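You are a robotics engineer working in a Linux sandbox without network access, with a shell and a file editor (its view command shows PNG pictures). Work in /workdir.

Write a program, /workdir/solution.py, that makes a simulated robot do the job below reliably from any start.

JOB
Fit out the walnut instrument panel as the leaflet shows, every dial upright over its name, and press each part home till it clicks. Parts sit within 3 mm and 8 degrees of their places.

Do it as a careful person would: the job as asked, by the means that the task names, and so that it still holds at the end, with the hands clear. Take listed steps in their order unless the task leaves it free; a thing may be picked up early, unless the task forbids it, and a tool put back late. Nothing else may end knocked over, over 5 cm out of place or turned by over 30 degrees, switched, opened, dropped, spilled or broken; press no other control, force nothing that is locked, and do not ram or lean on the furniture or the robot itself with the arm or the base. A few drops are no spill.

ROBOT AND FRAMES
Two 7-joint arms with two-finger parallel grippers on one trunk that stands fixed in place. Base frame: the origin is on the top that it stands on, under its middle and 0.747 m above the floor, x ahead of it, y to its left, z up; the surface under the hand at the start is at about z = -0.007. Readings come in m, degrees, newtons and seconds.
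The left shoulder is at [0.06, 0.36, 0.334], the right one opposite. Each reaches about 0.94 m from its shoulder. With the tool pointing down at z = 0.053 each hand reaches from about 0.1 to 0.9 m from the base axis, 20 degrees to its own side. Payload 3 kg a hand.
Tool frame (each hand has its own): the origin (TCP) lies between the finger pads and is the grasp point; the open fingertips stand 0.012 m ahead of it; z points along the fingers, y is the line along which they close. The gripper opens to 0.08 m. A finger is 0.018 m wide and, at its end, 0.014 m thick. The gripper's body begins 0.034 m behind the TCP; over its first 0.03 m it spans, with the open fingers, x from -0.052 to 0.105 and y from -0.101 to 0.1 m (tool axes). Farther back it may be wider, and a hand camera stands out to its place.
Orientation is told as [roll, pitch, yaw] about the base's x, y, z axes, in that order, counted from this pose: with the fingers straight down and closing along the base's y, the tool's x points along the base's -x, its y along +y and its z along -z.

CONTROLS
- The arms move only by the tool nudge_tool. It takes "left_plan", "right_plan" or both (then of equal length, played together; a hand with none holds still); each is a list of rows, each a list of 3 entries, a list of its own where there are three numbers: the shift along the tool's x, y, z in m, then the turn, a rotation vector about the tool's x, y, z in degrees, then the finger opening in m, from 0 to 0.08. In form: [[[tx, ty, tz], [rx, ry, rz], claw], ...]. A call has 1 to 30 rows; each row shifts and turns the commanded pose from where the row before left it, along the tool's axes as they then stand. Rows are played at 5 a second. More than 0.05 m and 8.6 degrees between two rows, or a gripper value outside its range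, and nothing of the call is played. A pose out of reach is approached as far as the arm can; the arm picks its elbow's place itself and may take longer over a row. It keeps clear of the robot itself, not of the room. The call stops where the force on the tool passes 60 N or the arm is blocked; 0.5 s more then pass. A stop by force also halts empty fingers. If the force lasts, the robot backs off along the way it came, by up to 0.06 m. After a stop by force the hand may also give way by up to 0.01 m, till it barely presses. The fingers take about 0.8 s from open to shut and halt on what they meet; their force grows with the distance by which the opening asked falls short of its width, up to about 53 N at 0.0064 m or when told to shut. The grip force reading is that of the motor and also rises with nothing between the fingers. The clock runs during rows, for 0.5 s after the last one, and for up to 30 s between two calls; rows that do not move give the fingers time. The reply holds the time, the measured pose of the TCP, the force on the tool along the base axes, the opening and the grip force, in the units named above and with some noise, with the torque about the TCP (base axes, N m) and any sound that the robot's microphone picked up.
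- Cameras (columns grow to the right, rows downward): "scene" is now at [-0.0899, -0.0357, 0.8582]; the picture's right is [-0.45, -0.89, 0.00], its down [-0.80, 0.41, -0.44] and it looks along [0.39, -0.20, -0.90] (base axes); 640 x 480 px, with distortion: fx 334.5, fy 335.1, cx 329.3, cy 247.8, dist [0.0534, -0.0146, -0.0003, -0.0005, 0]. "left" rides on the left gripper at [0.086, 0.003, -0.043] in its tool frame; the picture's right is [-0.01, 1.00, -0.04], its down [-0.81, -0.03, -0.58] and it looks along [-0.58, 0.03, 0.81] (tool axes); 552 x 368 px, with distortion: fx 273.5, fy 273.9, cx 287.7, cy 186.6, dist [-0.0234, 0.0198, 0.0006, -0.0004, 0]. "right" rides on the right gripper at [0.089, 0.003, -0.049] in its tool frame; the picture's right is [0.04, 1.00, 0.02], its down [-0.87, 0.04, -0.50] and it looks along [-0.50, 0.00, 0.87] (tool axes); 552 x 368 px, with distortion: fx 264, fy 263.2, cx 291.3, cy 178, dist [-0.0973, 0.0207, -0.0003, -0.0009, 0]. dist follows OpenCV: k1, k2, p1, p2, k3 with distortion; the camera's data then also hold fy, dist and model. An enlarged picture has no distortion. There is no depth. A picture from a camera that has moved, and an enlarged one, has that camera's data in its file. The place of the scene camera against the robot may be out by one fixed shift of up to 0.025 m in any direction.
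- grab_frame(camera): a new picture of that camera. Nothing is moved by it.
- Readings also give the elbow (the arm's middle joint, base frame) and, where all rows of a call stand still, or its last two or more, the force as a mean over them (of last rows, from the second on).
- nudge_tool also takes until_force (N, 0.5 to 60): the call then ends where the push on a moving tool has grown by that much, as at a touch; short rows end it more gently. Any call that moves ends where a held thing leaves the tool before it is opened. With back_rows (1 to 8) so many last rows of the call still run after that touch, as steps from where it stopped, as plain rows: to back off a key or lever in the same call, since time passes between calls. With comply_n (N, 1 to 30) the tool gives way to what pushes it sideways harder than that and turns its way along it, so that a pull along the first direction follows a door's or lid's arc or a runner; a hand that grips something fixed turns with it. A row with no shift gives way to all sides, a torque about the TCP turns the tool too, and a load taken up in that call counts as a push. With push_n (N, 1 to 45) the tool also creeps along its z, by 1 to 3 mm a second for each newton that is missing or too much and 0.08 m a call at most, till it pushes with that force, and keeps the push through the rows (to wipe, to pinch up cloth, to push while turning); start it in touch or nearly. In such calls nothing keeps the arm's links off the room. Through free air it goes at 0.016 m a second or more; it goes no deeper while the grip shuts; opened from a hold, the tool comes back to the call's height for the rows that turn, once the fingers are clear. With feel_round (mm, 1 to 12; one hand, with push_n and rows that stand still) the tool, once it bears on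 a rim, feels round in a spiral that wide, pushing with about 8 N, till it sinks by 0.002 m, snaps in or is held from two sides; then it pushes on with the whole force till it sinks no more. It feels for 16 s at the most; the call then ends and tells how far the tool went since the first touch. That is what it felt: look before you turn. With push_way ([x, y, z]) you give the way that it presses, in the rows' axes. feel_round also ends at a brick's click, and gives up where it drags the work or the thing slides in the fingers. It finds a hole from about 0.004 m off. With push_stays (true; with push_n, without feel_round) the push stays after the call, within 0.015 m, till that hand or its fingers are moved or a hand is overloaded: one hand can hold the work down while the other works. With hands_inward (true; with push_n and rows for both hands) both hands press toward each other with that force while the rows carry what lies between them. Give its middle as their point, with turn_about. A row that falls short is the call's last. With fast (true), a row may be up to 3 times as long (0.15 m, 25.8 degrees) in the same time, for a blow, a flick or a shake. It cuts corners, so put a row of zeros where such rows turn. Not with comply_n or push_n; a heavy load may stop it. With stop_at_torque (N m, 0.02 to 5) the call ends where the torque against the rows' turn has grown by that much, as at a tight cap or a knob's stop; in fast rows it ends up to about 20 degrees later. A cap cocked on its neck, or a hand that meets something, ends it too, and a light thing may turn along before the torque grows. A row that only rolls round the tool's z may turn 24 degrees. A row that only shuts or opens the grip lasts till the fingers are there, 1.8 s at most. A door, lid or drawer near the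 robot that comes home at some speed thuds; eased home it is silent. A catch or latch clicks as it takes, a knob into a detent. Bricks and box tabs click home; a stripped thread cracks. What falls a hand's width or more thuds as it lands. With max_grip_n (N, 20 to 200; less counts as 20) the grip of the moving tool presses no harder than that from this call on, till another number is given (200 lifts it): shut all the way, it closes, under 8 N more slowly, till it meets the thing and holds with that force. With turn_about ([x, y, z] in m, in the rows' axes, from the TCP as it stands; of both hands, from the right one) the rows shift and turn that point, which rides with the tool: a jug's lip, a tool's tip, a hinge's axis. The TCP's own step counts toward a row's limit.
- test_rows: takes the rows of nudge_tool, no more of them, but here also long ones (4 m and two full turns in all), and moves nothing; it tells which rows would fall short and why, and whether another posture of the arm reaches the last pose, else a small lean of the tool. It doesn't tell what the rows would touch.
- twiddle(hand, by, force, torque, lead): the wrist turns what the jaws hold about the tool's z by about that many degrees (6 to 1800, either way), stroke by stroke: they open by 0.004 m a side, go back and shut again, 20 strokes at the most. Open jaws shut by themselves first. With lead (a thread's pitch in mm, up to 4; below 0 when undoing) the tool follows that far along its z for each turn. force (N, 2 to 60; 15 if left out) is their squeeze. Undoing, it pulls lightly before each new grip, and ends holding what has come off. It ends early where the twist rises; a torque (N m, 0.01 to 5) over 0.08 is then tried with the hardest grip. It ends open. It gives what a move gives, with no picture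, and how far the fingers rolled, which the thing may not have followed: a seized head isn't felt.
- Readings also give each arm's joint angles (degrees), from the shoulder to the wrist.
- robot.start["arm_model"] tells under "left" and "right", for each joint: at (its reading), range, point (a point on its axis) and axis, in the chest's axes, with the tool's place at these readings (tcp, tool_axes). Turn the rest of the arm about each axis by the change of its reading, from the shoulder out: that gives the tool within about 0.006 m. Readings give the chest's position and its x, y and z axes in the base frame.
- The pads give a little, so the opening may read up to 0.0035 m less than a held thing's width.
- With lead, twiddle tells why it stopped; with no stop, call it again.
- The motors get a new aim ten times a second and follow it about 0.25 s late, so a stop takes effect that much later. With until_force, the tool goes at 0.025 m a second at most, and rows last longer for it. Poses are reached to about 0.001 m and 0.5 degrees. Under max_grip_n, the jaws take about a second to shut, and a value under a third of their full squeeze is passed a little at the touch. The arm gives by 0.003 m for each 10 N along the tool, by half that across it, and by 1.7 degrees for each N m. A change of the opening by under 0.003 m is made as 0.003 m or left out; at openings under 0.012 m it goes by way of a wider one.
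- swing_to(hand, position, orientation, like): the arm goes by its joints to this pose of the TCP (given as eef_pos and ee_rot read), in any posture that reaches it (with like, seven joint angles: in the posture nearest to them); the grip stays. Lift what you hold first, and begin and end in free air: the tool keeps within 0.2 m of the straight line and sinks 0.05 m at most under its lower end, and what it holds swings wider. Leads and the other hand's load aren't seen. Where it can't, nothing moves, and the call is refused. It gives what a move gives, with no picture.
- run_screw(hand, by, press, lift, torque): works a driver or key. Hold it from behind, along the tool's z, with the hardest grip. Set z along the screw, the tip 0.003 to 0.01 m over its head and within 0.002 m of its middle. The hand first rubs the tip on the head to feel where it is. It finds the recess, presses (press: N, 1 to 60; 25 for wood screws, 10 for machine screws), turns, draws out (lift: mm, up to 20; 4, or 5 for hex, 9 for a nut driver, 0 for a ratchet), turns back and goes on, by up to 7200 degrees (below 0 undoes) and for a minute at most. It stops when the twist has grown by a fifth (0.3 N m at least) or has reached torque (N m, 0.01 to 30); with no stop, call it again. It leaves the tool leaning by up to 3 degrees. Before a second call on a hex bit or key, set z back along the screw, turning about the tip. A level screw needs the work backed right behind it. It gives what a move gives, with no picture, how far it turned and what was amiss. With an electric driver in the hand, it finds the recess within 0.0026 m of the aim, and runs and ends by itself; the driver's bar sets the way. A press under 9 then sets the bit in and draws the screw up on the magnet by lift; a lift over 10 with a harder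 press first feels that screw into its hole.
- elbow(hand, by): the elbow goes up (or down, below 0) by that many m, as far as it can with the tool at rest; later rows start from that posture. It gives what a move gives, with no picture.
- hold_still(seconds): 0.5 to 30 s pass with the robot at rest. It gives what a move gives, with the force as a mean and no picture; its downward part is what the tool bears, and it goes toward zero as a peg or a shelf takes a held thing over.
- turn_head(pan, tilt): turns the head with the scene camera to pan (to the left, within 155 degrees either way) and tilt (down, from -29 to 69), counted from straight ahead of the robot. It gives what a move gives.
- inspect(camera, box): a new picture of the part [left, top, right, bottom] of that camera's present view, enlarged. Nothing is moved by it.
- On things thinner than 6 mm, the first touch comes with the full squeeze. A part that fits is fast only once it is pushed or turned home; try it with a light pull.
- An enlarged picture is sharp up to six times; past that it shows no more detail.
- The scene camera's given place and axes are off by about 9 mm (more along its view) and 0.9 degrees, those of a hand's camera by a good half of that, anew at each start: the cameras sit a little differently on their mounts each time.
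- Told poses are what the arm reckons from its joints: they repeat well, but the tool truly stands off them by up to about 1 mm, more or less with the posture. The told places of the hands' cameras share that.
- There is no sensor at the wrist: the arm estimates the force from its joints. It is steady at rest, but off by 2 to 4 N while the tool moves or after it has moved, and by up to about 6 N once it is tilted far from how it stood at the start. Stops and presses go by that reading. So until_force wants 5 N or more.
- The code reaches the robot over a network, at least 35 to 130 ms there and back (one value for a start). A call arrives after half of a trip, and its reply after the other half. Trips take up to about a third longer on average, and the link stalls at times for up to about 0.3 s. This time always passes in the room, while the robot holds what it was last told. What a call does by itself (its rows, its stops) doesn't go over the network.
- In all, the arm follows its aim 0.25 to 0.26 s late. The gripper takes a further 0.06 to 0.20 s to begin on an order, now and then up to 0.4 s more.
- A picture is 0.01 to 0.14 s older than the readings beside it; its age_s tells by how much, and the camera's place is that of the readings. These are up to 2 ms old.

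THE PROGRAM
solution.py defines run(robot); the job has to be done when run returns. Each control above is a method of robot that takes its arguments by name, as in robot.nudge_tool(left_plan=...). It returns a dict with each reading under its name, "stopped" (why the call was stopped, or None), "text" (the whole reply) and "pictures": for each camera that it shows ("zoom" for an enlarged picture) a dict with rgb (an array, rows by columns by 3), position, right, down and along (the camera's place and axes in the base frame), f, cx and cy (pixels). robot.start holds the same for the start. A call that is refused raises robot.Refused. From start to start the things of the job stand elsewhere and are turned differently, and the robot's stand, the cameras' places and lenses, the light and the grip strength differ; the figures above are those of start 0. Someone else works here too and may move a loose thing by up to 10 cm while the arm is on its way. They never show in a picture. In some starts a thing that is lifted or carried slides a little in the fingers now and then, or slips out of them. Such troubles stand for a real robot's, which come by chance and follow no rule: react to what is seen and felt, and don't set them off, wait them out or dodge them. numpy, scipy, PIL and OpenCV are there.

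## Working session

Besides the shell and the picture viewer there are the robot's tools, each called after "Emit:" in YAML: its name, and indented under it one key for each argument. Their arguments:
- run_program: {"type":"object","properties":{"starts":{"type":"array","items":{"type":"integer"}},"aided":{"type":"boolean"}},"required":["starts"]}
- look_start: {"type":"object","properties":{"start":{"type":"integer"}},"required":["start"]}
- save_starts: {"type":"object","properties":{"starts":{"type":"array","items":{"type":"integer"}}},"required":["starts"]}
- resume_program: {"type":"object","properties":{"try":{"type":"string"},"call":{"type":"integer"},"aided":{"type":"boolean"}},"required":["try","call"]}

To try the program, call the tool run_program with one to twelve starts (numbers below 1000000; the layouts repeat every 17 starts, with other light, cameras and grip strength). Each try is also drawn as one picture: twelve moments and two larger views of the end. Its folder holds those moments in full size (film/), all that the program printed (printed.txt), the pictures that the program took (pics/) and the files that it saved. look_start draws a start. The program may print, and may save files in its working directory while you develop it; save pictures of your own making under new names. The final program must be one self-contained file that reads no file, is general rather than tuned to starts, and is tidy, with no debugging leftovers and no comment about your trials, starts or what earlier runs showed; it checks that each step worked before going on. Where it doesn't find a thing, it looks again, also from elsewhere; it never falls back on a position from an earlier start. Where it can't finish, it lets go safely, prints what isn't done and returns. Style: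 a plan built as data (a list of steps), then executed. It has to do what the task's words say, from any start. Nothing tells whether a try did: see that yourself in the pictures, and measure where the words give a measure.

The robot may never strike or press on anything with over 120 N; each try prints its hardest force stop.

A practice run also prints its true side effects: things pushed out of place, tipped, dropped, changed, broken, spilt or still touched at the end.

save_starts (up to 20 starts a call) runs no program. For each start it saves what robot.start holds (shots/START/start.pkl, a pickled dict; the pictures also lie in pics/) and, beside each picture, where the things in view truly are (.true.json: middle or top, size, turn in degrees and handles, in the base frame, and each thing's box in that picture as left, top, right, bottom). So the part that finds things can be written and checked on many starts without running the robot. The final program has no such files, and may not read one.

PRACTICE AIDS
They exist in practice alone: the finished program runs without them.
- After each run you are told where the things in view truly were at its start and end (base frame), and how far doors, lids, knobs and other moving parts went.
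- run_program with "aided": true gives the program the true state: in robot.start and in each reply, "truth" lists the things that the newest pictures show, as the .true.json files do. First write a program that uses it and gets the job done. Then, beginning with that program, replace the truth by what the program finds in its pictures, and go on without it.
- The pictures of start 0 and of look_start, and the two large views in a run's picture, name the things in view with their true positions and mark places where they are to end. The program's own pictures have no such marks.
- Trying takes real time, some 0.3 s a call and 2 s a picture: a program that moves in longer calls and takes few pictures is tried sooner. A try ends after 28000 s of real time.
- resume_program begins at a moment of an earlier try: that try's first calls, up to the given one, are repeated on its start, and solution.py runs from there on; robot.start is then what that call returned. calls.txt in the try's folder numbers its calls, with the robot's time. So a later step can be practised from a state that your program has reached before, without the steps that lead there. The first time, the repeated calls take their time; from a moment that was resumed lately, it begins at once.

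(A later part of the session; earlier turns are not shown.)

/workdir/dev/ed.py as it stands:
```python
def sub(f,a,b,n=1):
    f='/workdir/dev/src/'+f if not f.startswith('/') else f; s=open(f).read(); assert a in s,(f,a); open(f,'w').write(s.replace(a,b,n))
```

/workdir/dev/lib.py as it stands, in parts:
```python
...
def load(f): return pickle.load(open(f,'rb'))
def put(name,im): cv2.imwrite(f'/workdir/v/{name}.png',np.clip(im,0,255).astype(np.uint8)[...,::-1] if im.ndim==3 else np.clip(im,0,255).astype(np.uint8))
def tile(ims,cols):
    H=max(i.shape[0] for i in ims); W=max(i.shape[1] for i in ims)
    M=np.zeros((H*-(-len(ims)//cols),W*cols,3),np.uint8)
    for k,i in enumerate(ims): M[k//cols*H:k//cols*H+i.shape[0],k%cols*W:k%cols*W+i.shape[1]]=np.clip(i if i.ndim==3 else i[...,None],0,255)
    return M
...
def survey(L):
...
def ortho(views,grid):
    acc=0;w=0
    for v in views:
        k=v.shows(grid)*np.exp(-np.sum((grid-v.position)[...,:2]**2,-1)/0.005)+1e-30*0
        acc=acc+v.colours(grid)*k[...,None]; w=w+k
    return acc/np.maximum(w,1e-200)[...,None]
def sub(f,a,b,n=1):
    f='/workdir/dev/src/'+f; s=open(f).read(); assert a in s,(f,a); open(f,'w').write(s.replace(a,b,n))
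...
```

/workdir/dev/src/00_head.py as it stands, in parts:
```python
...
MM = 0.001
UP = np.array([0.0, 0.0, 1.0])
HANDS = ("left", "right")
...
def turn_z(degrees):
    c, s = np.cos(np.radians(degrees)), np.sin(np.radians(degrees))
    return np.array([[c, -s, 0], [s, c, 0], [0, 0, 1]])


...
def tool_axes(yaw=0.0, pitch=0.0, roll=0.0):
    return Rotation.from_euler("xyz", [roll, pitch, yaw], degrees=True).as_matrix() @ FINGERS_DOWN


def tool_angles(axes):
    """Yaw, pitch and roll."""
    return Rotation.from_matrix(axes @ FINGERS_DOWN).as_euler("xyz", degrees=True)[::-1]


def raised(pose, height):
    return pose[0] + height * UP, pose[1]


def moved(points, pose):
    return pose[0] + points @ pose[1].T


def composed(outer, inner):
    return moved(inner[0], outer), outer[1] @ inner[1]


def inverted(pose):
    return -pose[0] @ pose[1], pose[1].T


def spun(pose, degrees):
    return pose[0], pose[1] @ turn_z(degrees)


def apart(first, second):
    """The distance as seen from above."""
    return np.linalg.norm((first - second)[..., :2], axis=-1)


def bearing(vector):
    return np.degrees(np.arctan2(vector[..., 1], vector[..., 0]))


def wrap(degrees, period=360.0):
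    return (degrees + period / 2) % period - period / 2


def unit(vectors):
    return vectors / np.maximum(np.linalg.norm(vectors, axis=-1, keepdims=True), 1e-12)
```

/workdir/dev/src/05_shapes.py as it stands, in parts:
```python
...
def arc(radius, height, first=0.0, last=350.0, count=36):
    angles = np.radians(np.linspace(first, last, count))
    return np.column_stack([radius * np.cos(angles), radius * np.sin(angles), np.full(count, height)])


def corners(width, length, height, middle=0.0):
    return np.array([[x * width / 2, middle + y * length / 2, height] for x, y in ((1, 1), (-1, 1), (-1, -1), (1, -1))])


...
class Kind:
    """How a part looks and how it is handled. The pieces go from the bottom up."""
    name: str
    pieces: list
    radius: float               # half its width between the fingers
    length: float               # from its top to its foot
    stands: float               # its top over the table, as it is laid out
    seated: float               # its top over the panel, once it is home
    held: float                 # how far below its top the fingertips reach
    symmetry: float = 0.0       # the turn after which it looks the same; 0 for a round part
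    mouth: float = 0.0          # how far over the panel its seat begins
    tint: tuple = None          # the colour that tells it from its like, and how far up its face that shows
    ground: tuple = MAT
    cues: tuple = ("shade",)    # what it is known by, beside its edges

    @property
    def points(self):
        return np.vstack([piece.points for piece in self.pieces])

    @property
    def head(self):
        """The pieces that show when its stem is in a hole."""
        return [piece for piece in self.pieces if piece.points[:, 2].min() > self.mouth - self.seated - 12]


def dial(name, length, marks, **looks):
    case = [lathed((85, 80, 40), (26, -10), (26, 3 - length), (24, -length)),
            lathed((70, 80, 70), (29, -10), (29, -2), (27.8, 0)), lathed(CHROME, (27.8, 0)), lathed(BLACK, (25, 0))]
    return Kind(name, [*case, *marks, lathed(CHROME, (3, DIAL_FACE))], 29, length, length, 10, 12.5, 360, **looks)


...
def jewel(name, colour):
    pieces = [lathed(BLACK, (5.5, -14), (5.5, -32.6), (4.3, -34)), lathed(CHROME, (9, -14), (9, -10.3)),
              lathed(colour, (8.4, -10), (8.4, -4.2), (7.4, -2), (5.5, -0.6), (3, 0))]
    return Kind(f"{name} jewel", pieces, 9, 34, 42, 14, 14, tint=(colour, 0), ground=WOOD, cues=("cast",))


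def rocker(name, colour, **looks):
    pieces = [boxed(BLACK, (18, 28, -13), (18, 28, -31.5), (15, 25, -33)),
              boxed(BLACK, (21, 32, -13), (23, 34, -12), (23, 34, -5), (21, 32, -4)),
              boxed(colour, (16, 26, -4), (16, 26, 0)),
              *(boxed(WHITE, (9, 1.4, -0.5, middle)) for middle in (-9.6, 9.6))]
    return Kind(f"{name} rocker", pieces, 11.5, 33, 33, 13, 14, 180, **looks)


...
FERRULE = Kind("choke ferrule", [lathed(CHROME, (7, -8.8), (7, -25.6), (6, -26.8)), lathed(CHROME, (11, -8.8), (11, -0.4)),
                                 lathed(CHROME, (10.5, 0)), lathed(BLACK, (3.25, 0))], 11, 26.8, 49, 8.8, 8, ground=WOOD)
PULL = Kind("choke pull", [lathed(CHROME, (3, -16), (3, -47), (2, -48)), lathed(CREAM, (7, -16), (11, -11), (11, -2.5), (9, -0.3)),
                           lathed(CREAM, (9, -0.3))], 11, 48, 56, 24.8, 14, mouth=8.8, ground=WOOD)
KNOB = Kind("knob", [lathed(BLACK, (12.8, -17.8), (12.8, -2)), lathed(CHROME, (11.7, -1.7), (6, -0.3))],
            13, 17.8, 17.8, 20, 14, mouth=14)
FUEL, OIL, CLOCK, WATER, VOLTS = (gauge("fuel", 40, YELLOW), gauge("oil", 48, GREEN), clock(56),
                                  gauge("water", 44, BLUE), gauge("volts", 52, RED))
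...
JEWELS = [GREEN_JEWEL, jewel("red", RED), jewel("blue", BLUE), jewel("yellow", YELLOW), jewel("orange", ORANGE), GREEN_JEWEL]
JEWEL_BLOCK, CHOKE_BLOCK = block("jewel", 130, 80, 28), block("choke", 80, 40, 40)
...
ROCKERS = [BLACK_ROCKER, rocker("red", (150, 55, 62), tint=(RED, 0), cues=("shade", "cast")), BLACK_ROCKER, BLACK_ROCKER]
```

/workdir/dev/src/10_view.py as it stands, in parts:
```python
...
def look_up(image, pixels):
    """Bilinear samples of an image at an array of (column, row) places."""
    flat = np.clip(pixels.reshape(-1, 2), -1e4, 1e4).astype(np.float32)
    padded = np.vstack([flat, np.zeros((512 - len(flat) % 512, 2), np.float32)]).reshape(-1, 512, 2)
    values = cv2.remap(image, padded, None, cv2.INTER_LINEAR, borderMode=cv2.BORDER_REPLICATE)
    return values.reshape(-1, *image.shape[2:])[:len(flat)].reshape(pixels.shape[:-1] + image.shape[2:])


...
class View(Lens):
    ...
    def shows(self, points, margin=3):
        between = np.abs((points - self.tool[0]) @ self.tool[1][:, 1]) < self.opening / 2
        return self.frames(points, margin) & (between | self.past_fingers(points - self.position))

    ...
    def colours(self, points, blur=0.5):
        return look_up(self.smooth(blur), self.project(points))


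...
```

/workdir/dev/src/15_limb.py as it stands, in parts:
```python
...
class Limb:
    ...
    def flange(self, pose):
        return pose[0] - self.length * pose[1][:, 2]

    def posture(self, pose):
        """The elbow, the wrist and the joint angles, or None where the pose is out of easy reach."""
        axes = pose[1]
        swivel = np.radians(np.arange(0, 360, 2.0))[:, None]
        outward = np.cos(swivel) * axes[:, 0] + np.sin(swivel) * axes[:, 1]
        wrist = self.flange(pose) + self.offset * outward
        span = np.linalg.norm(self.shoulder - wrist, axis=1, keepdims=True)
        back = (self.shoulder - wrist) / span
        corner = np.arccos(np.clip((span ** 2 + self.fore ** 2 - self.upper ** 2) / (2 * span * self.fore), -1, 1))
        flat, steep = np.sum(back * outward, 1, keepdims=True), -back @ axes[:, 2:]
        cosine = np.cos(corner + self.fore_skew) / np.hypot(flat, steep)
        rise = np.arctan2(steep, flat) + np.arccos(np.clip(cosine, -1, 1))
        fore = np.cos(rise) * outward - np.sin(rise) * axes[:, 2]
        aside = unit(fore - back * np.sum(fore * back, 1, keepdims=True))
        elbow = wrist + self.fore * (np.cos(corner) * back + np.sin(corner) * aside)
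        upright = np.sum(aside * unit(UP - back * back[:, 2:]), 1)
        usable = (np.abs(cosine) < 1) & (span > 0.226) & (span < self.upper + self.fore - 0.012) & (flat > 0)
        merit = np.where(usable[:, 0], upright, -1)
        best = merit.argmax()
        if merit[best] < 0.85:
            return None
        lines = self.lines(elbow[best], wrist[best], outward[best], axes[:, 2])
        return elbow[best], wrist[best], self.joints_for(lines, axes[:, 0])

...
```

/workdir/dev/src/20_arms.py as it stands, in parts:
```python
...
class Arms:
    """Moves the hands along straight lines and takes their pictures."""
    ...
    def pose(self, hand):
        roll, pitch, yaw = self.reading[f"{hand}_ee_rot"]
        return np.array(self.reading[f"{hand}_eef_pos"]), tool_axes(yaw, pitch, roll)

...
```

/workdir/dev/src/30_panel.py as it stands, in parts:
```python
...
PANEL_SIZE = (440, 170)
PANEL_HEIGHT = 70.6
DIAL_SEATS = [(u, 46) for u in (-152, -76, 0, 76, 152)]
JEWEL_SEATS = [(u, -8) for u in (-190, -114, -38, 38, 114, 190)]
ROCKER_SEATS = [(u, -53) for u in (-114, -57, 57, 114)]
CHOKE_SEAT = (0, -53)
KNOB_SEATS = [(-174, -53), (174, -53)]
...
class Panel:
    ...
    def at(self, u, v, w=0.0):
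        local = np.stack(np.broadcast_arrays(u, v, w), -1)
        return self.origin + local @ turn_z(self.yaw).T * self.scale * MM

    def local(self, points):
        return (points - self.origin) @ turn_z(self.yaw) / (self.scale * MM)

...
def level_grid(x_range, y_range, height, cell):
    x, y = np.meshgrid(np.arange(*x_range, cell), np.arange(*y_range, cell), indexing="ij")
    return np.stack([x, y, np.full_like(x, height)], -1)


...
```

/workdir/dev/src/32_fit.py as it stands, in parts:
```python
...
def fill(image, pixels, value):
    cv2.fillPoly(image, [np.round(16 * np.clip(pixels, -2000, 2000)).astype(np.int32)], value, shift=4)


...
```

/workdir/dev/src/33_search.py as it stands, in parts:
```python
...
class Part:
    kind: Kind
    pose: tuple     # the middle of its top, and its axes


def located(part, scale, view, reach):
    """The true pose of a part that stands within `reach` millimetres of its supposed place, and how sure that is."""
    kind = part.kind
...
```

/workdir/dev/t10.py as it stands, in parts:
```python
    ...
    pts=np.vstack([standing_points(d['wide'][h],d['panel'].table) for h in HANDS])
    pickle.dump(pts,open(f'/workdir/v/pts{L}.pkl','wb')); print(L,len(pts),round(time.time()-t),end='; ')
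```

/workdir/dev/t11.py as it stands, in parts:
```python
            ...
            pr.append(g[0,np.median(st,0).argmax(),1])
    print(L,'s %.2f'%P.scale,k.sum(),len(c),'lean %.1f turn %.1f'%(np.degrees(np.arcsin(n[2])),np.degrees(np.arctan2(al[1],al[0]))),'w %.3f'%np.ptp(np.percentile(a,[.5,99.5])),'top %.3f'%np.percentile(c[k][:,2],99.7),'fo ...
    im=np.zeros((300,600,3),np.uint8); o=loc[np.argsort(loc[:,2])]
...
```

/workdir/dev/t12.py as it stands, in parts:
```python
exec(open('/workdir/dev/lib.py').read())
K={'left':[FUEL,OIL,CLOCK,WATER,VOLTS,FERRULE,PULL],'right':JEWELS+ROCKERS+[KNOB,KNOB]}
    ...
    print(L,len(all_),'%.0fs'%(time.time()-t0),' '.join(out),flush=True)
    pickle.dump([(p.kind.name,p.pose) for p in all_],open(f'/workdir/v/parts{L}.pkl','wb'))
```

```bash
cd /workdir && python3 - <<'E'
exec(open('dev/ed.py').read())
sub('05_shapes.py','length, length, 10, 12.5, 360','length, length, 10, 11, 360')
sub('05_shapes.py','9, 34, 42, 14, 14,','9, 34, 42, 14, 12.5,')
sub('05_shapes.py','11.5, 33, 33, 13, 14, 180','11.5, 33, 33, 13, 13, 180')
sub('05_shapes.py','11, 26.8, 49, 8.8, 8,','11, 26.8, 49, 8.8, 7.3,')
E
cat > dev/src/40_room.py <<'E'
# ---------------------------------------------------------------- free room
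# A body is an array of points; it stands for their outline from above, filled up to the highest of them.

WALL = 0.425        # metres behind the middle of the panel
TALLEST = 0.3       # nothing on the bench is taller


def shoulder_bodies(limbs):
    outline = np.array([[0.08, 0.05, 0.1], [0.04, 0.12, 0.1], [-0.16, 0.12, 0.1]])
    return [limb.shoulder + np.vstack([outline, outline * [1, -1, 1]]) for limb in limbs]


def panel_bodies(panel):
    """The panel, its stand and the wall behind them."""
    bodies = [corners(*PANEL_SIZE, 0), corners(466, 146, 0), corners(486, 198, 10 - PANEL_HEIGHT),
              corners(3000, 600, 1000, 300 + WALL / panel.scale / MM)]
    bodies += [corners(22, 24, 9, 39.5) + [u, 0, 0] for u in (-222.5, 222.5)]
    bodies += [arc(3, KNOB.mouth) + [*seat, 0] for seat in KNOB_SEATS]
    return [panel.at(*body.T) for body in bodies]


def leaflet_bodies(points, panel):
    """The leaflet that leans behind the panel as a flight of steps, and which of the points lie on it."""
    u, v, w = panel.local(points).T
    behind = points[(np.abs(u) < 300) & (v > 100) & (v < 380) & (w > -10)]
    if len(behind) < 100:
        return [], np.zeros(len(points), bool)
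    trials = np.random.default_rng(0).choice(behind, (300, 3))
    normals = unit(np.cross(trials[:, 1] - trials[:, 0], trials[:, 2] - trials[:, 0]))
    close = np.abs(behind @ normals.T - (trials[:, 0] * normals).sum(1)) < 0.004
    sheet = behind[close[:, np.argmax(close.sum(0) * (np.abs(normals @ turn_z(panel.yaw)[:, 1]) > 0.5))]]
    normal = np.linalg.svd(sheet - sheet.mean(0), full_matrices=False)[2][2]
    frame = sheet.mean(0), turn_z(bearing(normal * np.sign(normal[2])) + 90)
    run = abs(normal[2]) / np.hypot(*normal[:2])
    left, right = np.percentile(moved(sheet, inverted(frame))[:, 0], [1, 99]) + np.array([-0.022, 0.022])
    foot, top = panel.table - frame[0][2], np.percentile(sheet[:, 2], 99) + 0.025 - frame[0][2]
    back = top * run + 0.04
    steps = [moved(np.array([[x, y, z] for x in (left, right) for y in (z * run - 0.004, back)]), frame)
             for z in np.arange(foot, top, 0.004)]
    x, y, z = moved(points, inverted(frame)).T
    return steps, (x > left - 0.015) & (x < right + 0.015) & (y < back) & (v > 0)


def clutter_bodies(points, panel, known):
    """Posts for those of the points that belong to none of the known bodies."""
    gaps = np.full(len(points), np.inf)
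    for body in known:
        hull = cv2.convexHull(body[:, :2].astype(np.float32))
        gaps = np.minimum(gaps, [-cv2.pointPolygonTest(hull, point, True) for point in points[:, :2].tolist()])
    strange = points[(gaps > 0.03) & (points[:, 2] < TALLEST)]
    return [post + arc(0.018, 0.02, count=8) for post in np.unique(strange.round(2), axis=0)]


class Room:
    """How high things stand over each spot of the bench, once for each of a series of margins round them."""

    CORNER, SPACING, SHAPE = np.array([-0.3, -1.3]), 0.002, (750, 1300)
    WIDENINGS = (3, 3, 5, 5, 9)                     # these add up to margins of 2, 4, 8, 12 and 20 mm
    CROWDING = (np.inf, 3.0, 1.5, 0.6, 0.25)        # what it costs to come within each of them

    def __init__(self, floor, bodies):
        heights = np.full(self.SHAPE, floor, np.float32)
        for body in sorted(bodies, key=lambda body: body[:, 2].max()):
            hull = cv2.convexHull(((body[:, :2] - self.CORNER) / self.SPACING).astype(np.float32))
            fill(heights, hull[:, 0, ::-1], float(body[:, 2].max()))
        self.layers = []
        for size in self.WIDENINGS:
            heights = cv2.dilate(heights, cv2.getStructuringElement(cv2.MORPH_ELLIPSE, (size, size)))
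            self.layers.append(heights.ravel())

    def depths(self, points):
        """For each margin: how far the points would have to rise to be clear."""
        cells = np.round((points[:, :2] - self.CORNER) / self.SPACING).astype(int)
        cells = np.ravel_multi_index(cells.T, self.SHAPE, mode="clip")
        return np.array([(layer[cells] - points[:, 2]).max() for layer in self.layers])

    def crowding(self, points):
        return float(np.max(self.CROWDING, where=self.depths(points) > 0, initial=0))

    def lift(self, points):
        """How far the points should rise to pass by, with room to spare where that is cheap."""
        depths = self.depths(points) + 0.018
        return max(depths[1], min(depths[-1], depths[1] + 0.15), 0)


def level_route(limb, start, goal):
    """Poses from start to goal that keep off the arm's own shoulder and turn the way the wrist allows."""
    ends = np.array([limb.flange(pose) - limb.shoulder for pose in (start, goal)])[:, :2]
    angles = np.array([tool_angles(pose[1]) for pose in (start, goal)])
    easy = -45 * np.sign(limb.shoulder[1])
    angles[:, 0] = easy + wrap(angles[:, 0] - bearing(ends) - easy)
    count = int(max(np.linalg.norm(ends[1] - ends[0]) / 0.015, np.ptp(angles, axis=0).max() / 6)) + 2
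    radii = np.minimum(np.linalg.norm(ends, axis=1), 0.36)
    poses = []
    for share in np.linspace(0, 1, count):
        blend = np.array([1 - share, share])
        spot = blend @ ends
        spot = unit(spot) * max(np.linalg.norm(spot), blend @ radii)
        yaw, pitch, roll = blend @ angles
        axes = tool_axes(yaw + bearing(spot), pitch, roll)
        position = np.r_[limb.shoulder[:2] + spot + limb.length * axes[:2, 2], blend @ [start[0][2], goal[0][2]]]
        poses.append((position, axes))
    return poses


def arched(poses, lifts):
    """The poses raised into one arch that gives each at least its lift."""
    heights = np.array([pose[0][2] for pose in poses])
    needed = ndimage.maximum_filter1d(np.where(np.array(lifts) > 0, heights + lifts, 0), 5)
    needed = np.maximum(needed, heights)
    arch = np.minimum(np.maximum.accumulate(needed), np.maximum.accumulate(needed[::-1])[::-1])
    return [raised(pose, lift) for pose, lift in zip(poses, arch - heights)]


E
cat > dev/src/50_plan.py <<'E'
# ---------------------------------------------------------------- choosing poses

def shell(low, high, spacing):
    """Points on the faces of a box."""
    grid = np.stack(np.meshgrid(*(np.linspace(a, b, int((b - a) / spacing) + 2) for a, b in zip(low, high))), -1)
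    return grid[((grid == low) | (grid == high)).any(-1)]


class Hand:
    """A gripper at one opening, with what it holds: the room it takes up and the poses that suit it."""

    def __init__(self, arms, name, opening, load=()):
        self.limb = arms.limb[name]
        y, eye = opening / 2 / MM, arms.eye[name] / MM
        half = np.vstack([shell((-9, y, -8), (9, y + 15, 12), 4),
                          shell((-10.5, y + 8, -17), (10.5, y + 21, -8), 6),
                          shell((-10.5, y + 10, -35), (10.5, y + 27, -17), 6),
                          shell((-23, 0, -115), (23, 103, -31), 9),
                          shell((-55, 0, -110), (0, 18, -41), 9),
                          shell((0, 0, -110), (eye[0] + 28, 21, eye[2] + 11), 9),
                          shell((-70, 0, -290), (70, 85, -108), 22)]) * MM
        self.points = np.vstack([half, half * [1, -1, 1], *load])

    def bulk(self, pose, posture):
        """Points on the gripper and under the forearm."""
        points = moved(self.points, pose)
        if posture is None:
            return points
        elbow, wrist, _ = posture
        ring = np.vstack([arc(0.06, -0.04, count=16) * [1, 2, 1], arc(0.03, -0.07, count=8) * [1, 3, 1]])
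        ring = ring @ turn_z(bearing(elbow - wrist)).T
        forearm = np.vstack([wrist + share * (elbow - wrist) + ring for share in (0, 0.15, 0.3, 0.5)])
        return np.vstack([points, forearm[apart(forearm, self.limb.shoulder) > 0.22]])

    def strain(self, room, pose):
        """What speaks against a pose: 0 for an easy one with room all round, infinite for an impossible one."""
        radius = apart(self.limb.flange(pose), self.limb.shoulder)
        posture = self.limb.posture(pose) if 0.305 < radius < 0.8 else None
        if posture is None:
            return np.inf
        slack = self.limb.slack(posture[2])
        if slack[6] < 12 or slack[3:].min() < 5:
            return np.inf
        worries = [(0.35 - radius) / 0.012, (radius - 0.7) / 0.03, (40 - slack[6]) / 10]
        return np.maximum(worries, 0).sum() + room.crowding(self.bulk(pose, posture))

    def route(self, room, start, goal):
        """The legs of a way that rises, passes over everything and comes straight down on the goal."""
        def arch(*stops):
            poses = [pose for pair in zip(stops, stops[1:]) for pose in level_route(self.limb, *pair)]
            return arched(poses, [room.lift(self.bulk(pose, self.limb.posture(pose))) for pose in poses])

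        def crown(poses):
            return max(pose[0][2] for pose in poses)

        poses = arch(start, goal)
        if crown(poses) > max(crown([start, goal]) + 0.05, 0.25):
            detour = arch(start, *(self.limb.drawn_in(pose, 0.45) for pose in (start, goal)), goal)
            poses = detour if crown(detour) < crown(poses) - 0.03 else poses
        return [poses[0], poses, goal]


@dataclass
class Grasp:
    hand: str
    part: Part
    grip: tuple     # the tool's pose in the part's own frame
    spins: tuple    # how far that frame is turned from the part's at the pick, and from the panel's at the seat
    width: float
    cost: float


LEANS = (0, 8, 16, 24, 31, 38, 44, -8, -15)
TO_TAKE, TO_LET_GO = 0.011, 0.006       # how much wider than a part the fingers open


def lowest_edge(axes):
    """From the TCP to the middle of the fingertips' lowest edge, or of their ends where those lie level."""
    return axes @ [-0.009 * np.sign(axes[2, 0]) * (abs(axes[2, 0]) > 0.05), 0, 0.012]


def seat_pose(kind, seat, panel, short=0.0):
    """The pose of a part in its seat, `short` nominal millimetres from home."""
    return panel.at(*seat, kind.seated + short), turn_z(panel.yaw)


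def grasps(arms, room, panel, part, seat):
    """The grips that can both take a part and set it into its seat. The room is one without that part."""
    kind, scale = part.kind, panel.scale * MM
    spins = np.arange(0, 360, kind.symmetry or 15)
    home = seat_pose(kind, seat, panel, kind.left_to_press)
    for name, turn in itertools.product(HANDS, np.arange(0, max(kind.symmetry, 1), 90 if kind.symmetry == 180 else 15)):
        width = np.ptp(kind.points @ turn_z(turn)[:, 1]) * scale
        taking, leaving = Hand(arms, name, width + TO_TAKE), Hand(arms, name, width + TO_LET_GO)
        for lean in LEANS:
            axes = tool_axes(turn, lean)
            grip = (-kind.held * scale - lowest_edge(axes)[2]) * UP, axes
            picks, sets = ([composed(spun(pose, spin), grip) for spin in spins] for pose in (part.pose, home))
            costs = np.add.outer([taking.strain(room, pose) for pose in picks], [leaving.strain(room, pose) for pose in sets])
            yaws = [np.array([bearing(-pose[1][:, 0]) for pose in poses]) for poses in ([arms.aim[name]], picks, sets)]
            costs += (np.abs(wrap(yaws[1] - yaws[0]))[:, None] + np.abs(wrap(np.subtract.outer(*yaws[1:])))) / 250
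            first, second = np.unravel_index(costs.argmin(), costs.shape)
            if np.isfinite(costs.min()):
                yield Grasp(name, part, grip, (spins[first], spins[second]), width, costs.min() + abs(lean) / 14)


E
python3 - <<'E'
exec(open('/workdir/dev/ed.py').read())
sub('05_shapes.py','''    @property
    def head(self):''','''    @property
    def left_to_press(self):
        """How far short of home the fingers can bring it before they would meet the panel."""
        return max(self.held + 1.2 - self.seated, 0)

    @property
    def head(self):''')
sub('15_limb.py','''    def posture(self''','''    def drawn_in(self, pose, radius):
        """The pose shifted till the flange is no farther than this from the shoulder."""
        out = (self.flange(pose) - self.shoulder) * [1, 1, 0]
        return pose[0] + unit(out) * min(np.linalg.norm(out), radius) - out, pose[1]

    def posture(self''')
sub('33_search.py','''    pose: tuple     # the middle of its top, and its axes
''','''    pose: tuple     # the middle of its top, and its axes

    def body(self, scale):
        return moved(self.kind.points * scale * MM, self.pose)
''')
E
cat > dev/t13.py <<'E'
exec(open('/workdir/dev/lib.py').read())
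KN={k.name:k for k in [FUEL,OIL,CLOCK,WATER,VOLTS,FERRULE,PULL,KNOB,JEWEL_BLOCK,CHOKE_BLOCK]+JEWELS+ROCKERS}
ORDER=list(zip([FUEL,OIL,CLOCK,WATER,VOLTS],DIAL_SEATS))+list(zip(JEWELS,JEWEL_SEATS))+list(zip(ROCKERS,ROCKER_SEATS))+[(FERRULE,CHOKE_SEAT),(PULL,CHOKE_SEAT)]+[(KNOB,s) for s in KNOB_SEATS]
class R: pass
ims=[]
for L in map(int,sys.argv[2:]):
    d=survey(L);P=d['panel'];t0=time.time(); r=R(); r.start=d['start']; A=Arms(r)
    parts=[Part(KN[n],p) for n,p in load(f'v/parts{L}.pkl')]; pts=load(f'v/pts{L}.pkl')
    fixed=shoulder_bodies(A.limb.values())+panel_bodies(P)
    steps,on=leaflet_bodies(pts,P)
    fixed+=clutter_bodies(pts[~on],P,fixed+[p.body(P.scale) for p in parts])+steps
    room=Room(P.table,fixed+[p.body(P.scale) for p in parts])
    g=level_grid((0.0,0.85),(P.origin[1]-0.75,P.origin[1]+0.75),P.table,0.003); H=look_up(room.layers[0].reshape(Room.SHAPE),((g[...,:2]-Room.CORNER)/Room.SPACING)[...,::-1])
    col=cv2.applyColorMap(np.clip(np.sqrt(np.maximum(H-P.table,0)/0.32)*255,0,255).astype(np.uint8),cv2.COLORMAP_TURBO)[...,::-1]
    im=ortho(d['top'],g); im=np.where((H>P.table+0.002)[...,None],0.5*im+0.5*col,im)[::-1,::-1].copy(); cv2.putText(im,str(L),(5,25),0,0.8,(255,255,0),2); ims.append(im)
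    if sys.argv[1]=='map': continue
    fitted=[]; out=[]
    for kind,seat in ORDER:
        G=[]
        for p in parts:
            if p.kind is kind: G+=grasps(A,Room(P.table,fixed+[q.body(P.scale) for q in parts+fitted if q is not p]),P,p,seat)
        fitted.append(Part(kind,seat_pose(kind,seat,P)))
        if not G: out.append('NONE:'+kind.name); continue
        g=min(G,key=lambda g:g.cost); parts.remove(g.part)
        a=composed(spun(g.part.pose,g.spins[0]),g.grip); b=composed(spun(seat_pose(kind,seat,P,kind.length+10),g.spins[1]),g.grip)
        room=Room(P.table,fixed+[q.body(P.scale) for q in parts+fitted])
        legs=Hand(A,g.hand,g.width,[moved(kind.points*P.scale*MM,inverted(g.grip))]).route(room,a,b); A.aim[g.hand]=b
        top=max(p[0][2] for p in legs[1])
        out.append('%s%d:%.1f%s'%(g.hand[0].upper(),round(tool_angles(g.grip[1])[1]),g.cost,'^%.2f'%top if top>0.2 else ''))
    print(L,'%.0fs'%(time.time()-t0),' '.join(out),flush=True)
put('a',tile(ims,3))
E
python3 dev/t13.py plan $(seq 0 16)
```

```text
0 9s R0:0.2 NONE:oil gauge L0:0.6 R16:1.5 R24:2.4 R24:3.1 R16:1.7 R24:2.6 R38:4.0 R31:2.9 R31:2.5 R8:4.5 R16:7.2 NONE:black rocker NONE:black rocker L24:2.0 L8:0.6 R-8:1.5 R44:7.0^0.22
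1 10s R0:0.3 R0:0.2 R-8:0.9 R-15:2.2 R16:1.6 R16:2.5 R24:2.7 R24:3.5 R31:2.6 R24:2.7 R24:2.2 R0:0.8 R16:1.8 R38:7.8 NONE:black rocker L24:2.8 L24:2.0 R0:0.4 NONE:knob
2 10s L24:2.1 R44:6.4^0.37 R-8:2.8^0.22 L0:0.4 R0:1.5 R31:3.5 R16:3.1 L0:1.1 L0:1.0 R16:1.5 L0:1.5 R0:0.5 R0:2.3 R0:0.3 NONE:black rocker L0:0.5 L0:0.3 R0:0.8 R-15:3.3
3 10s R0:0.4 R8:0.7 L0:0.4 NONE:water gauge L-8:3.0 R31:3.4 R16:2.9 R24:2.5 R31:2.8 R38:3.1 R31:2.8 NONE:black rocker NONE:red rocker NONE:black rocker NONE:black rocker L8:1.1^0.27 L0:0.3^0.30 R-8:2.1 NONE:knob
4 9s NONE:fuel gauge L16:5.4 L31:6.3 L16:1.2 L-15:2.2^0.23 L38:4.5 L31:4.2 L31:3.5^0.24 L-15:1.8 L0:0.7 L44:6.0^0.41 R0:1.2^0.29 R-8:6.3 L-8:1.4 L8:1.3 L24:2.8^0.20 L24:1.7 R-15:2.3^0.28 R0:0.4
5 9s L0:0.6 R0:1.2^0.22 L0:0.2^0.20 R-15:6.0^0.23 L0:0.6 R31:4.4 R8:1.3 R31:4.0 R38:5.1 R24:2.6 R38:3.1 R0:0.3 R31:3.3 R38:2.9 NONE:black rocker R24:3.6^0.24 R24:2.6^0.25 R0:0.4 NONE:knob
6 9s NONE:fuel gauge L24:2.6 L44:5.9^0.22 L16:3.7 L0:0.9 L31:3.2 L31:2.9 L24:3.0 L-8:1.5 L0:0.4 L0:0.3 R8:1.2^0.28 R0:0.5 R0:2.5 NONE:black rocker L24:3.1 L24:4.0 R-15:2.3^0.27 L0:0.6
7 10s L16:1.9 NONE:oil gauge NONE:clock L-8:1.0^0.27 R0:1.7 R-8:2.0 R24:3.9 NONE:blue jewel R16:2.1 R16:1.9 L0:1.6 R0:0.3 R31:5.6 R0:0.7 R8:0.9 R24:5.4^0.38 R44:3.5 R0:0.6 R16:2.3
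8 9s L-8:1.0 L0:0.1 R0:0.4 R8:0.8 R-15:1.4 R8:2.3 R24:2.6 R8:1.2 R16:1.8 R31:6.0 R31:3.1 R-8:2.8 R16:2.1 NONE:black rocker NONE:black rocker NONE:choke ferrule NONE:choke pull R0:0.3 R38:5.0^0.22
9 10s L8:1.0 L16:3.5 L24:2.2 L31:2.5 L0:0.6 L24:2.8^0.22 L24:2.5 L16:2.0 L8:1.1 L0:0.4 L0:0.6 R8:1.2 R0:1.1 L16:4.2 NONE:black rocker L38:4.2^0.23 L-15:6.9^0.21 R-15:2.6^0.28 R-8:1.2
10 9s R0:0.3 R0:0.2 R8:0.9 L0:0.4 L-15:1.8 R44:5.0 NONE:red jewel R31:4.7 R38:6.9 R38:3.5 R38:3.3 R16:1.5 R24:2.9 NONE:black rocker NONE:black rocker L0:0.3 L-8:0.9 R0:1.4 NONE:knob
11 9s L0:0.2 L0:0.8 L0:0.6 R16:1.6 R16:1.7 R0:1.1 R24:2.9 R24:2.1 R31:2.8 R31:2.5 R24:1.8 R24:7.2 R24:7.5 NONE:black rocker NONE:black rocker L-15:1.6^0.20 NONE:choke pull R8:1.3 NONE:knob
12 10s R38:4.4^0.21 L0:0.6 R-8:1.5^0.22 L0:0.2 R0:1.5 R38:4.5 L8:3.7^0.23 R38:3.0 L38:3.8^0.23 L24:2.6^0.23 L31:4.8^0.23 R24:2.1 R0:0.4 R24:4.1 NONE:black rocker L16:1.4 L8:0.9 R0:0.4 R24:2.3
13 10s R0:0.4 L0:0.4 R0:0.5 R-15:2.0 NONE:volts gauge R16:2.3 R0:0.9 R8:1.2 R24:2.5 R31:2.2 R31:2.4 R8:3.6 R16:2.2 R38:8.2 NONE:black rocker L0:0.2 L0:0.0 R0:1.3 NONE:knob
14 10s NONE:fuel gauge R0:0.4 R0:0.1 L0:0.5 R0:0.1 R31:3.8 R24:3.5 R31:4.3 R24:2.1 R38:4.3 R44:4.9 R0:0.9 R8:3.5 NONE:black rocker NONE:black rocker L0:0.1 L8:0.6 R0:1.1 R31:3.9
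15 10s R0:0.7 L0:0.3 R0:0.4 R16:1.4 R16:1.9 R8:1.6 R31:6.3 R8:1.4 R24:3.3 R31:3.1 R31:2.2 R31:3.9 NONE:red rocker NONE:black rocker NONE:black rocker L0:0.6 L0:0.0 R0:0.6 NONE:knob
16 9s L0:1.0 R0:0.2 L8:0.8 L0:0.4 L-15:2.3 R31:3.1 R8:2.8 R24:2.1 R31:3.7 R38:3.3 R38:5.9^0.23 R16:1.5 NONE:red rocker NONE:black rocker NONE:black rocker L0:0.1 L0:0.0 R0:0.5 R44:8.6
```

```bash
cd /workdir && python3 dev/t13.py map 0 1 2 3 4 6 7 8 9 10 13 14
```

```text
(no output)
```

View /workdir/v/a.png

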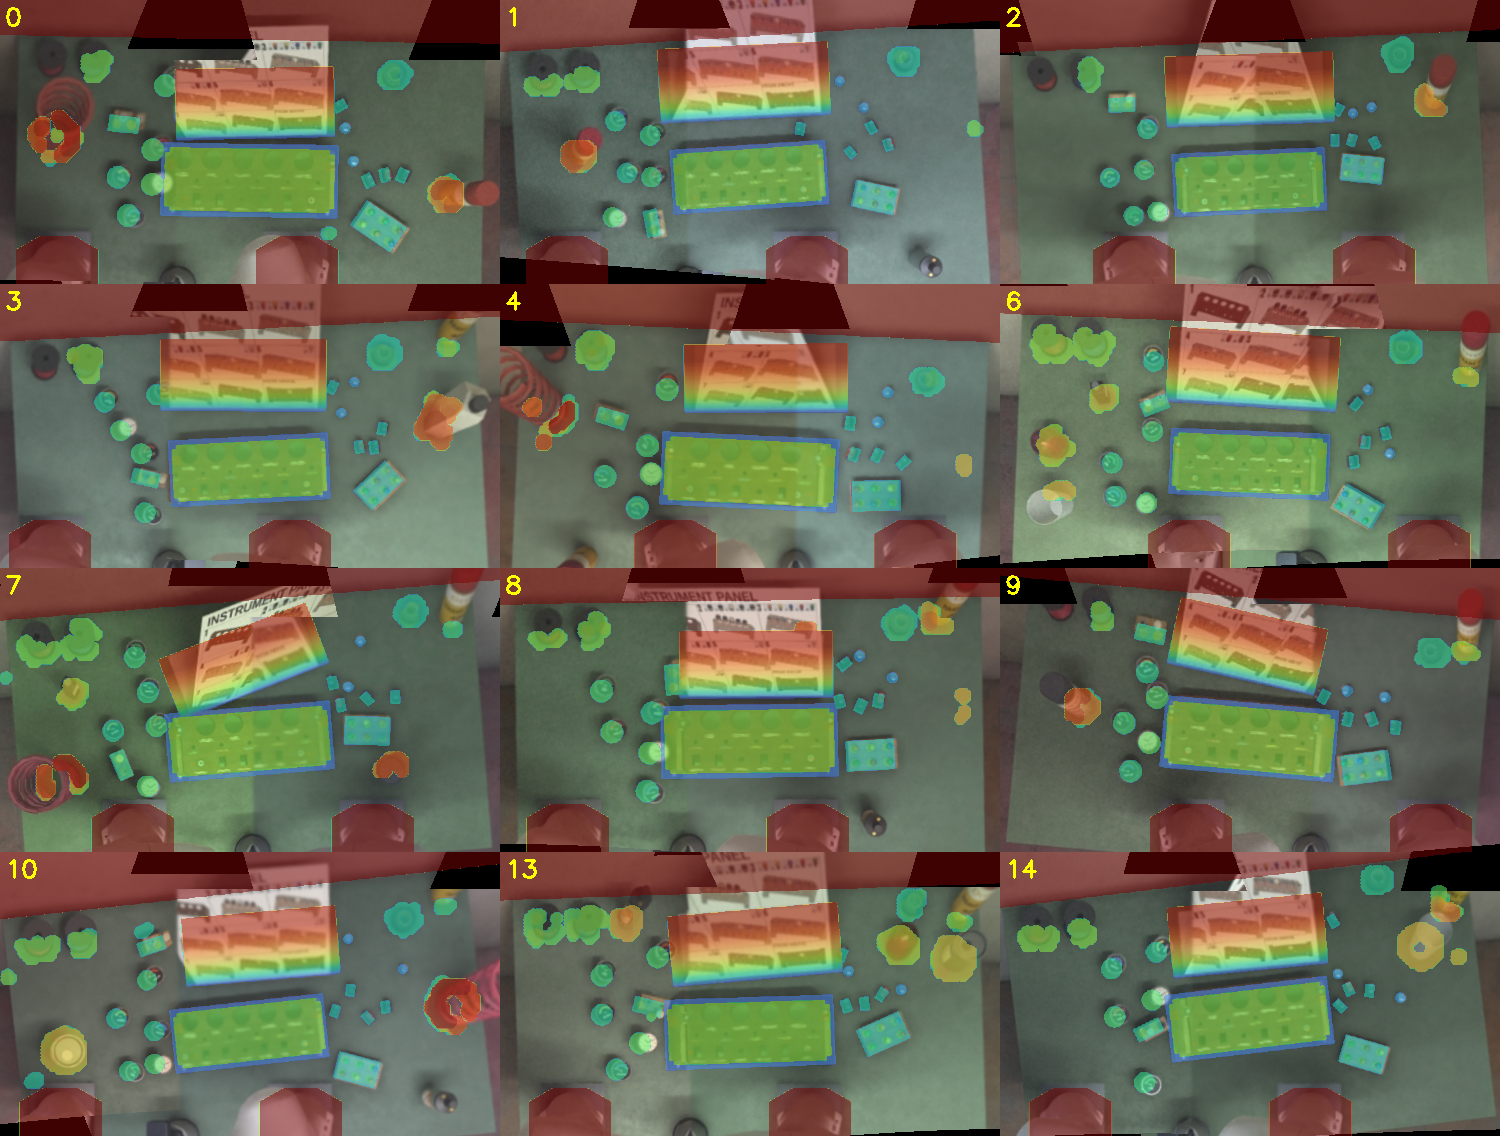

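```bash
cd /workdir
cat > dev/t14.py <<'E'
exec(open('/workdir/dev/lib.py').read())
ims=[]
for L,h in ((0,'left'),(3,'left'),(8,'left'),(13,'left'),(13,'right'),(14,'right')):
    d=survey(L)
    im=d['near'][h][4].rgb[::-1,::-1].copy(); cv2.putText(im,str(L),(5,25),0,0.8,(255,255,0),2); ims.append(im)
put('a',tile(ims,3))
E
python3 dev/t14.py
```

```text
(no output)
```

View /workdir/v/a.png

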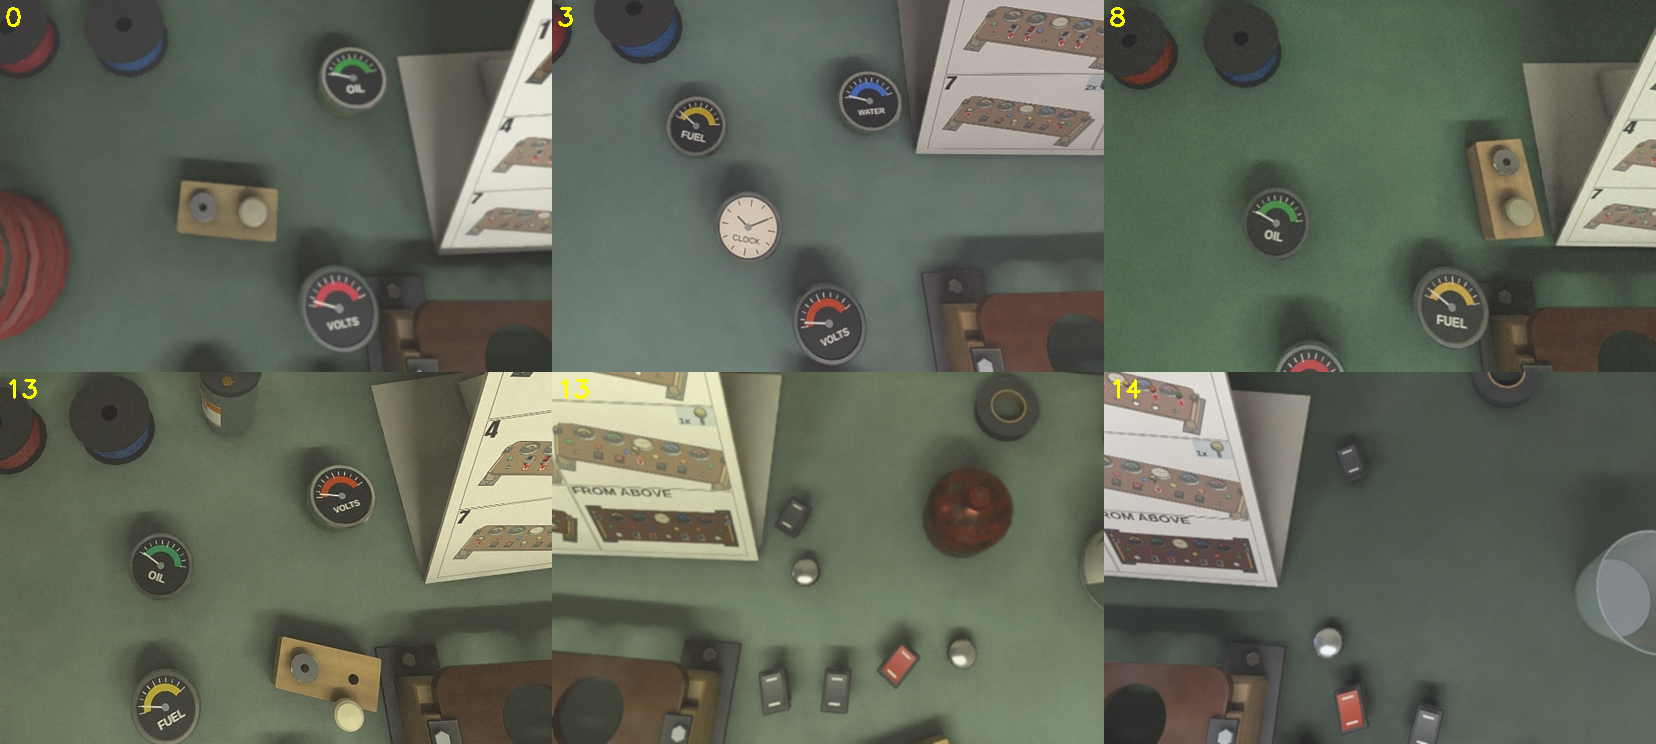

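```bash
cd /workdir && cat > dev/t14.py <<'E'
exec(open('/workdir/dev/lib.py').read())
ims=[]
for L in range(17):
    d=survey(L); panel=d['panel']; points=load(f'v/pts{L}.pkl')
    u, v, w = panel.local(points).T
    behind = points[(np.abs(u) < 300) & (v > 100) & (v < 380) & (w > -10)]
    trials = np.random.default_rng(0).choice(behind, (300, 3))
    normals = unit(np.cross(trials[:, 1] - trials[:, 0], trials[:, 2] - trials[:, 0]))
    close = np.abs(behind @ normals.T - (trials[:, 0] * normals).sum(1)) < 0.004
    sheet = behind[close[:, np.argmax(close.sum(0) * (np.abs(normals @ turn_z(panel.yaw)[:, 1]) > 0.5))]]
    normal = np.linalg.svd(sheet - sheet.mean(0), full_matrices=False)[2][2]; normal*=np.sign(normal[2])
    ax=turn_z(bearing(normal)+90)[:,0]; up=np.cross(normal,ax); o=sheet.mean(0); o=o-up*(o[2]-panel.table)/up[2]
    g=level_grid((-0.35,0.35),(-0.03,0.38),0,0.001); G=o+g[...,:1]*ax+g[...,1:2]*up
    e=[]
    for h,sg in (('left',1),('right',-1)):
        r=[]
        for vw in d['wide'][h][-4:]:
            c=np.log(vw.colours(G).mean(-1)+25); s=np.gradient(c,axis=0)*vw.shows(G)*sg
            pr=s[:,60:200].mean(1); pr[(g[:,0,0]*sg)>-0.08]=0; r.append(g[pr.argmax(),0,0])
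        e.append(r)
    x=(sheet-o)@ax
    print(L,'s %.3f'%panel.scale,'lean %.1f'%np.degrees(np.arcsin(normal[2])),np.round(e,3).tolist(),'W %.3f'%(np.median(e[1])-np.median(e[0])),'pct',np.percentile(x,[1,99]).round(3),'up %.3f'%np.percentile((sheet-o)@up,99.8))
    if L in (0,2,5,8,13,14):
        vw=max(d['top']+d['wide']['left']+d['wide']['right'],key=lambda v:v.shows(G[150:550]).mean()); ims.append(vw.colours(G).transpose(1,0,2)[::-1])
put('a',tile(ims,2))
E
python3 dev/t14.py
```

```text
0 s 1.081 lean 30.0 [[-0.163, -0.163, -0.163, -0.163], [0.255, 0.256, 0.257, 0.256]] W 0.419 pct [-0.17   0.255] up 0.306
1 s 0.954 lean 30.3 [[-0.241, -0.242, -0.242, -0.241], [0.211, 0.211, 0.211, 0.211]] W 0.453 pct [-0.246  0.214] up 0.329
2 s 0.932 lean 30.7 [[-0.217, -0.217, -0.218, -0.217], [0.224, 0.224, 0.224, 0.224]] W 0.441 pct [-0.225  0.229] up 0.306
3 s 0.976 lean 30.4 [[-0.217, -0.218, -0.218, -0.217], [0.223, 0.223, 0.223, 0.222]] W 0.441 pct [-0.225  0.222] up 0.320
4 s 1.082 lean 30.4 [[-0.283, -0.283, -0.283, -0.283], [0.143, 0.144, 0.144, 0.143]] W 0.427 pct [-0.288  0.152] up 0.294
5 s 0.978 lean 29.6 [[-0.187, -0.187, -0.187, -0.187], [0.224, 0.224, 0.224, 0.225]] W 0.411 pct [-0.19   0.226] up 0.296
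6 s 0.974 lean 30.4 [[-0.221, -0.22, -0.22, -0.22], [0.231, 0.231, 0.231, 0.23]] W 0.451 pct [-0.227  0.235] up 0.331
7 s 1.012 lean 29.6 [[-0.135, -0.135, -0.135, -0.135], [0.279, 0.279, 0.279, 0.279]] W 0.414 pct [-0.139  0.286] up 0.300
8 s 1.079 lean 29.8 [[-0.227, -0.228, -0.228, -0.228], [0.174, 0.174, 0.174, 0.174]] W 0.402 pct [-0.232  0.179] up 0.292
9 s 1.065 lean 29.8 [[-0.238, -0.238, -0.239, -0.239], [0.157, 0.157, 0.157, 0.157]] W 0.396 pct [-0.238  0.163] up 0.292
10 s 0.946 lean 30.2 [[-0.181, -0.181, -0.182, -0.181], [0.221, 0.219, 0.22, 0.221]] W 0.402 pct [-0.187  0.226] up 0.292
11 s 0.963 lean 30.4 [[-0.103, -0.103, -0.103, -0.103], [0.192, 0.314, 0.314, 0.299]] W 0.410 pct [-0.112  0.214] up 0.284
12 s 1.068 lean 29.7 [[-0.213, -0.212, -0.213, -0.212], [0.22, 0.219, 0.22, 0.22]] W 0.433 pct [-0.216  0.224] up 0.316
13 s 1.036 lean 30.5 [[-0.259, -0.26, -0.261, -0.26], [0.193, 0.193, 0.192, 0.192]] W 0.453 pct [-0.263  0.198] up 0.301
14 s 0.998 lean 30.5 [[-0.238, -0.239, -0.239, -0.239], [0.172, 0.172, 0.173, 0.172]] W 0.411 pct [-0.242  0.174] up 0.301
15 s 1.077 lean 30.2 [[-0.233, -0.233, -0.233, -0.233], [0.209, 0.209, 0.209, 0.209]] W 0.442 pct [-0.24  0.21] up 0.322
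16 s 1.030 lean 29.6 [[-0.211, -0.211, -0.211, -0.211], [0.229, 0.228, 0.228, 0.228]] W 0.439 pct [-0.215  0.227] up 0.319
```

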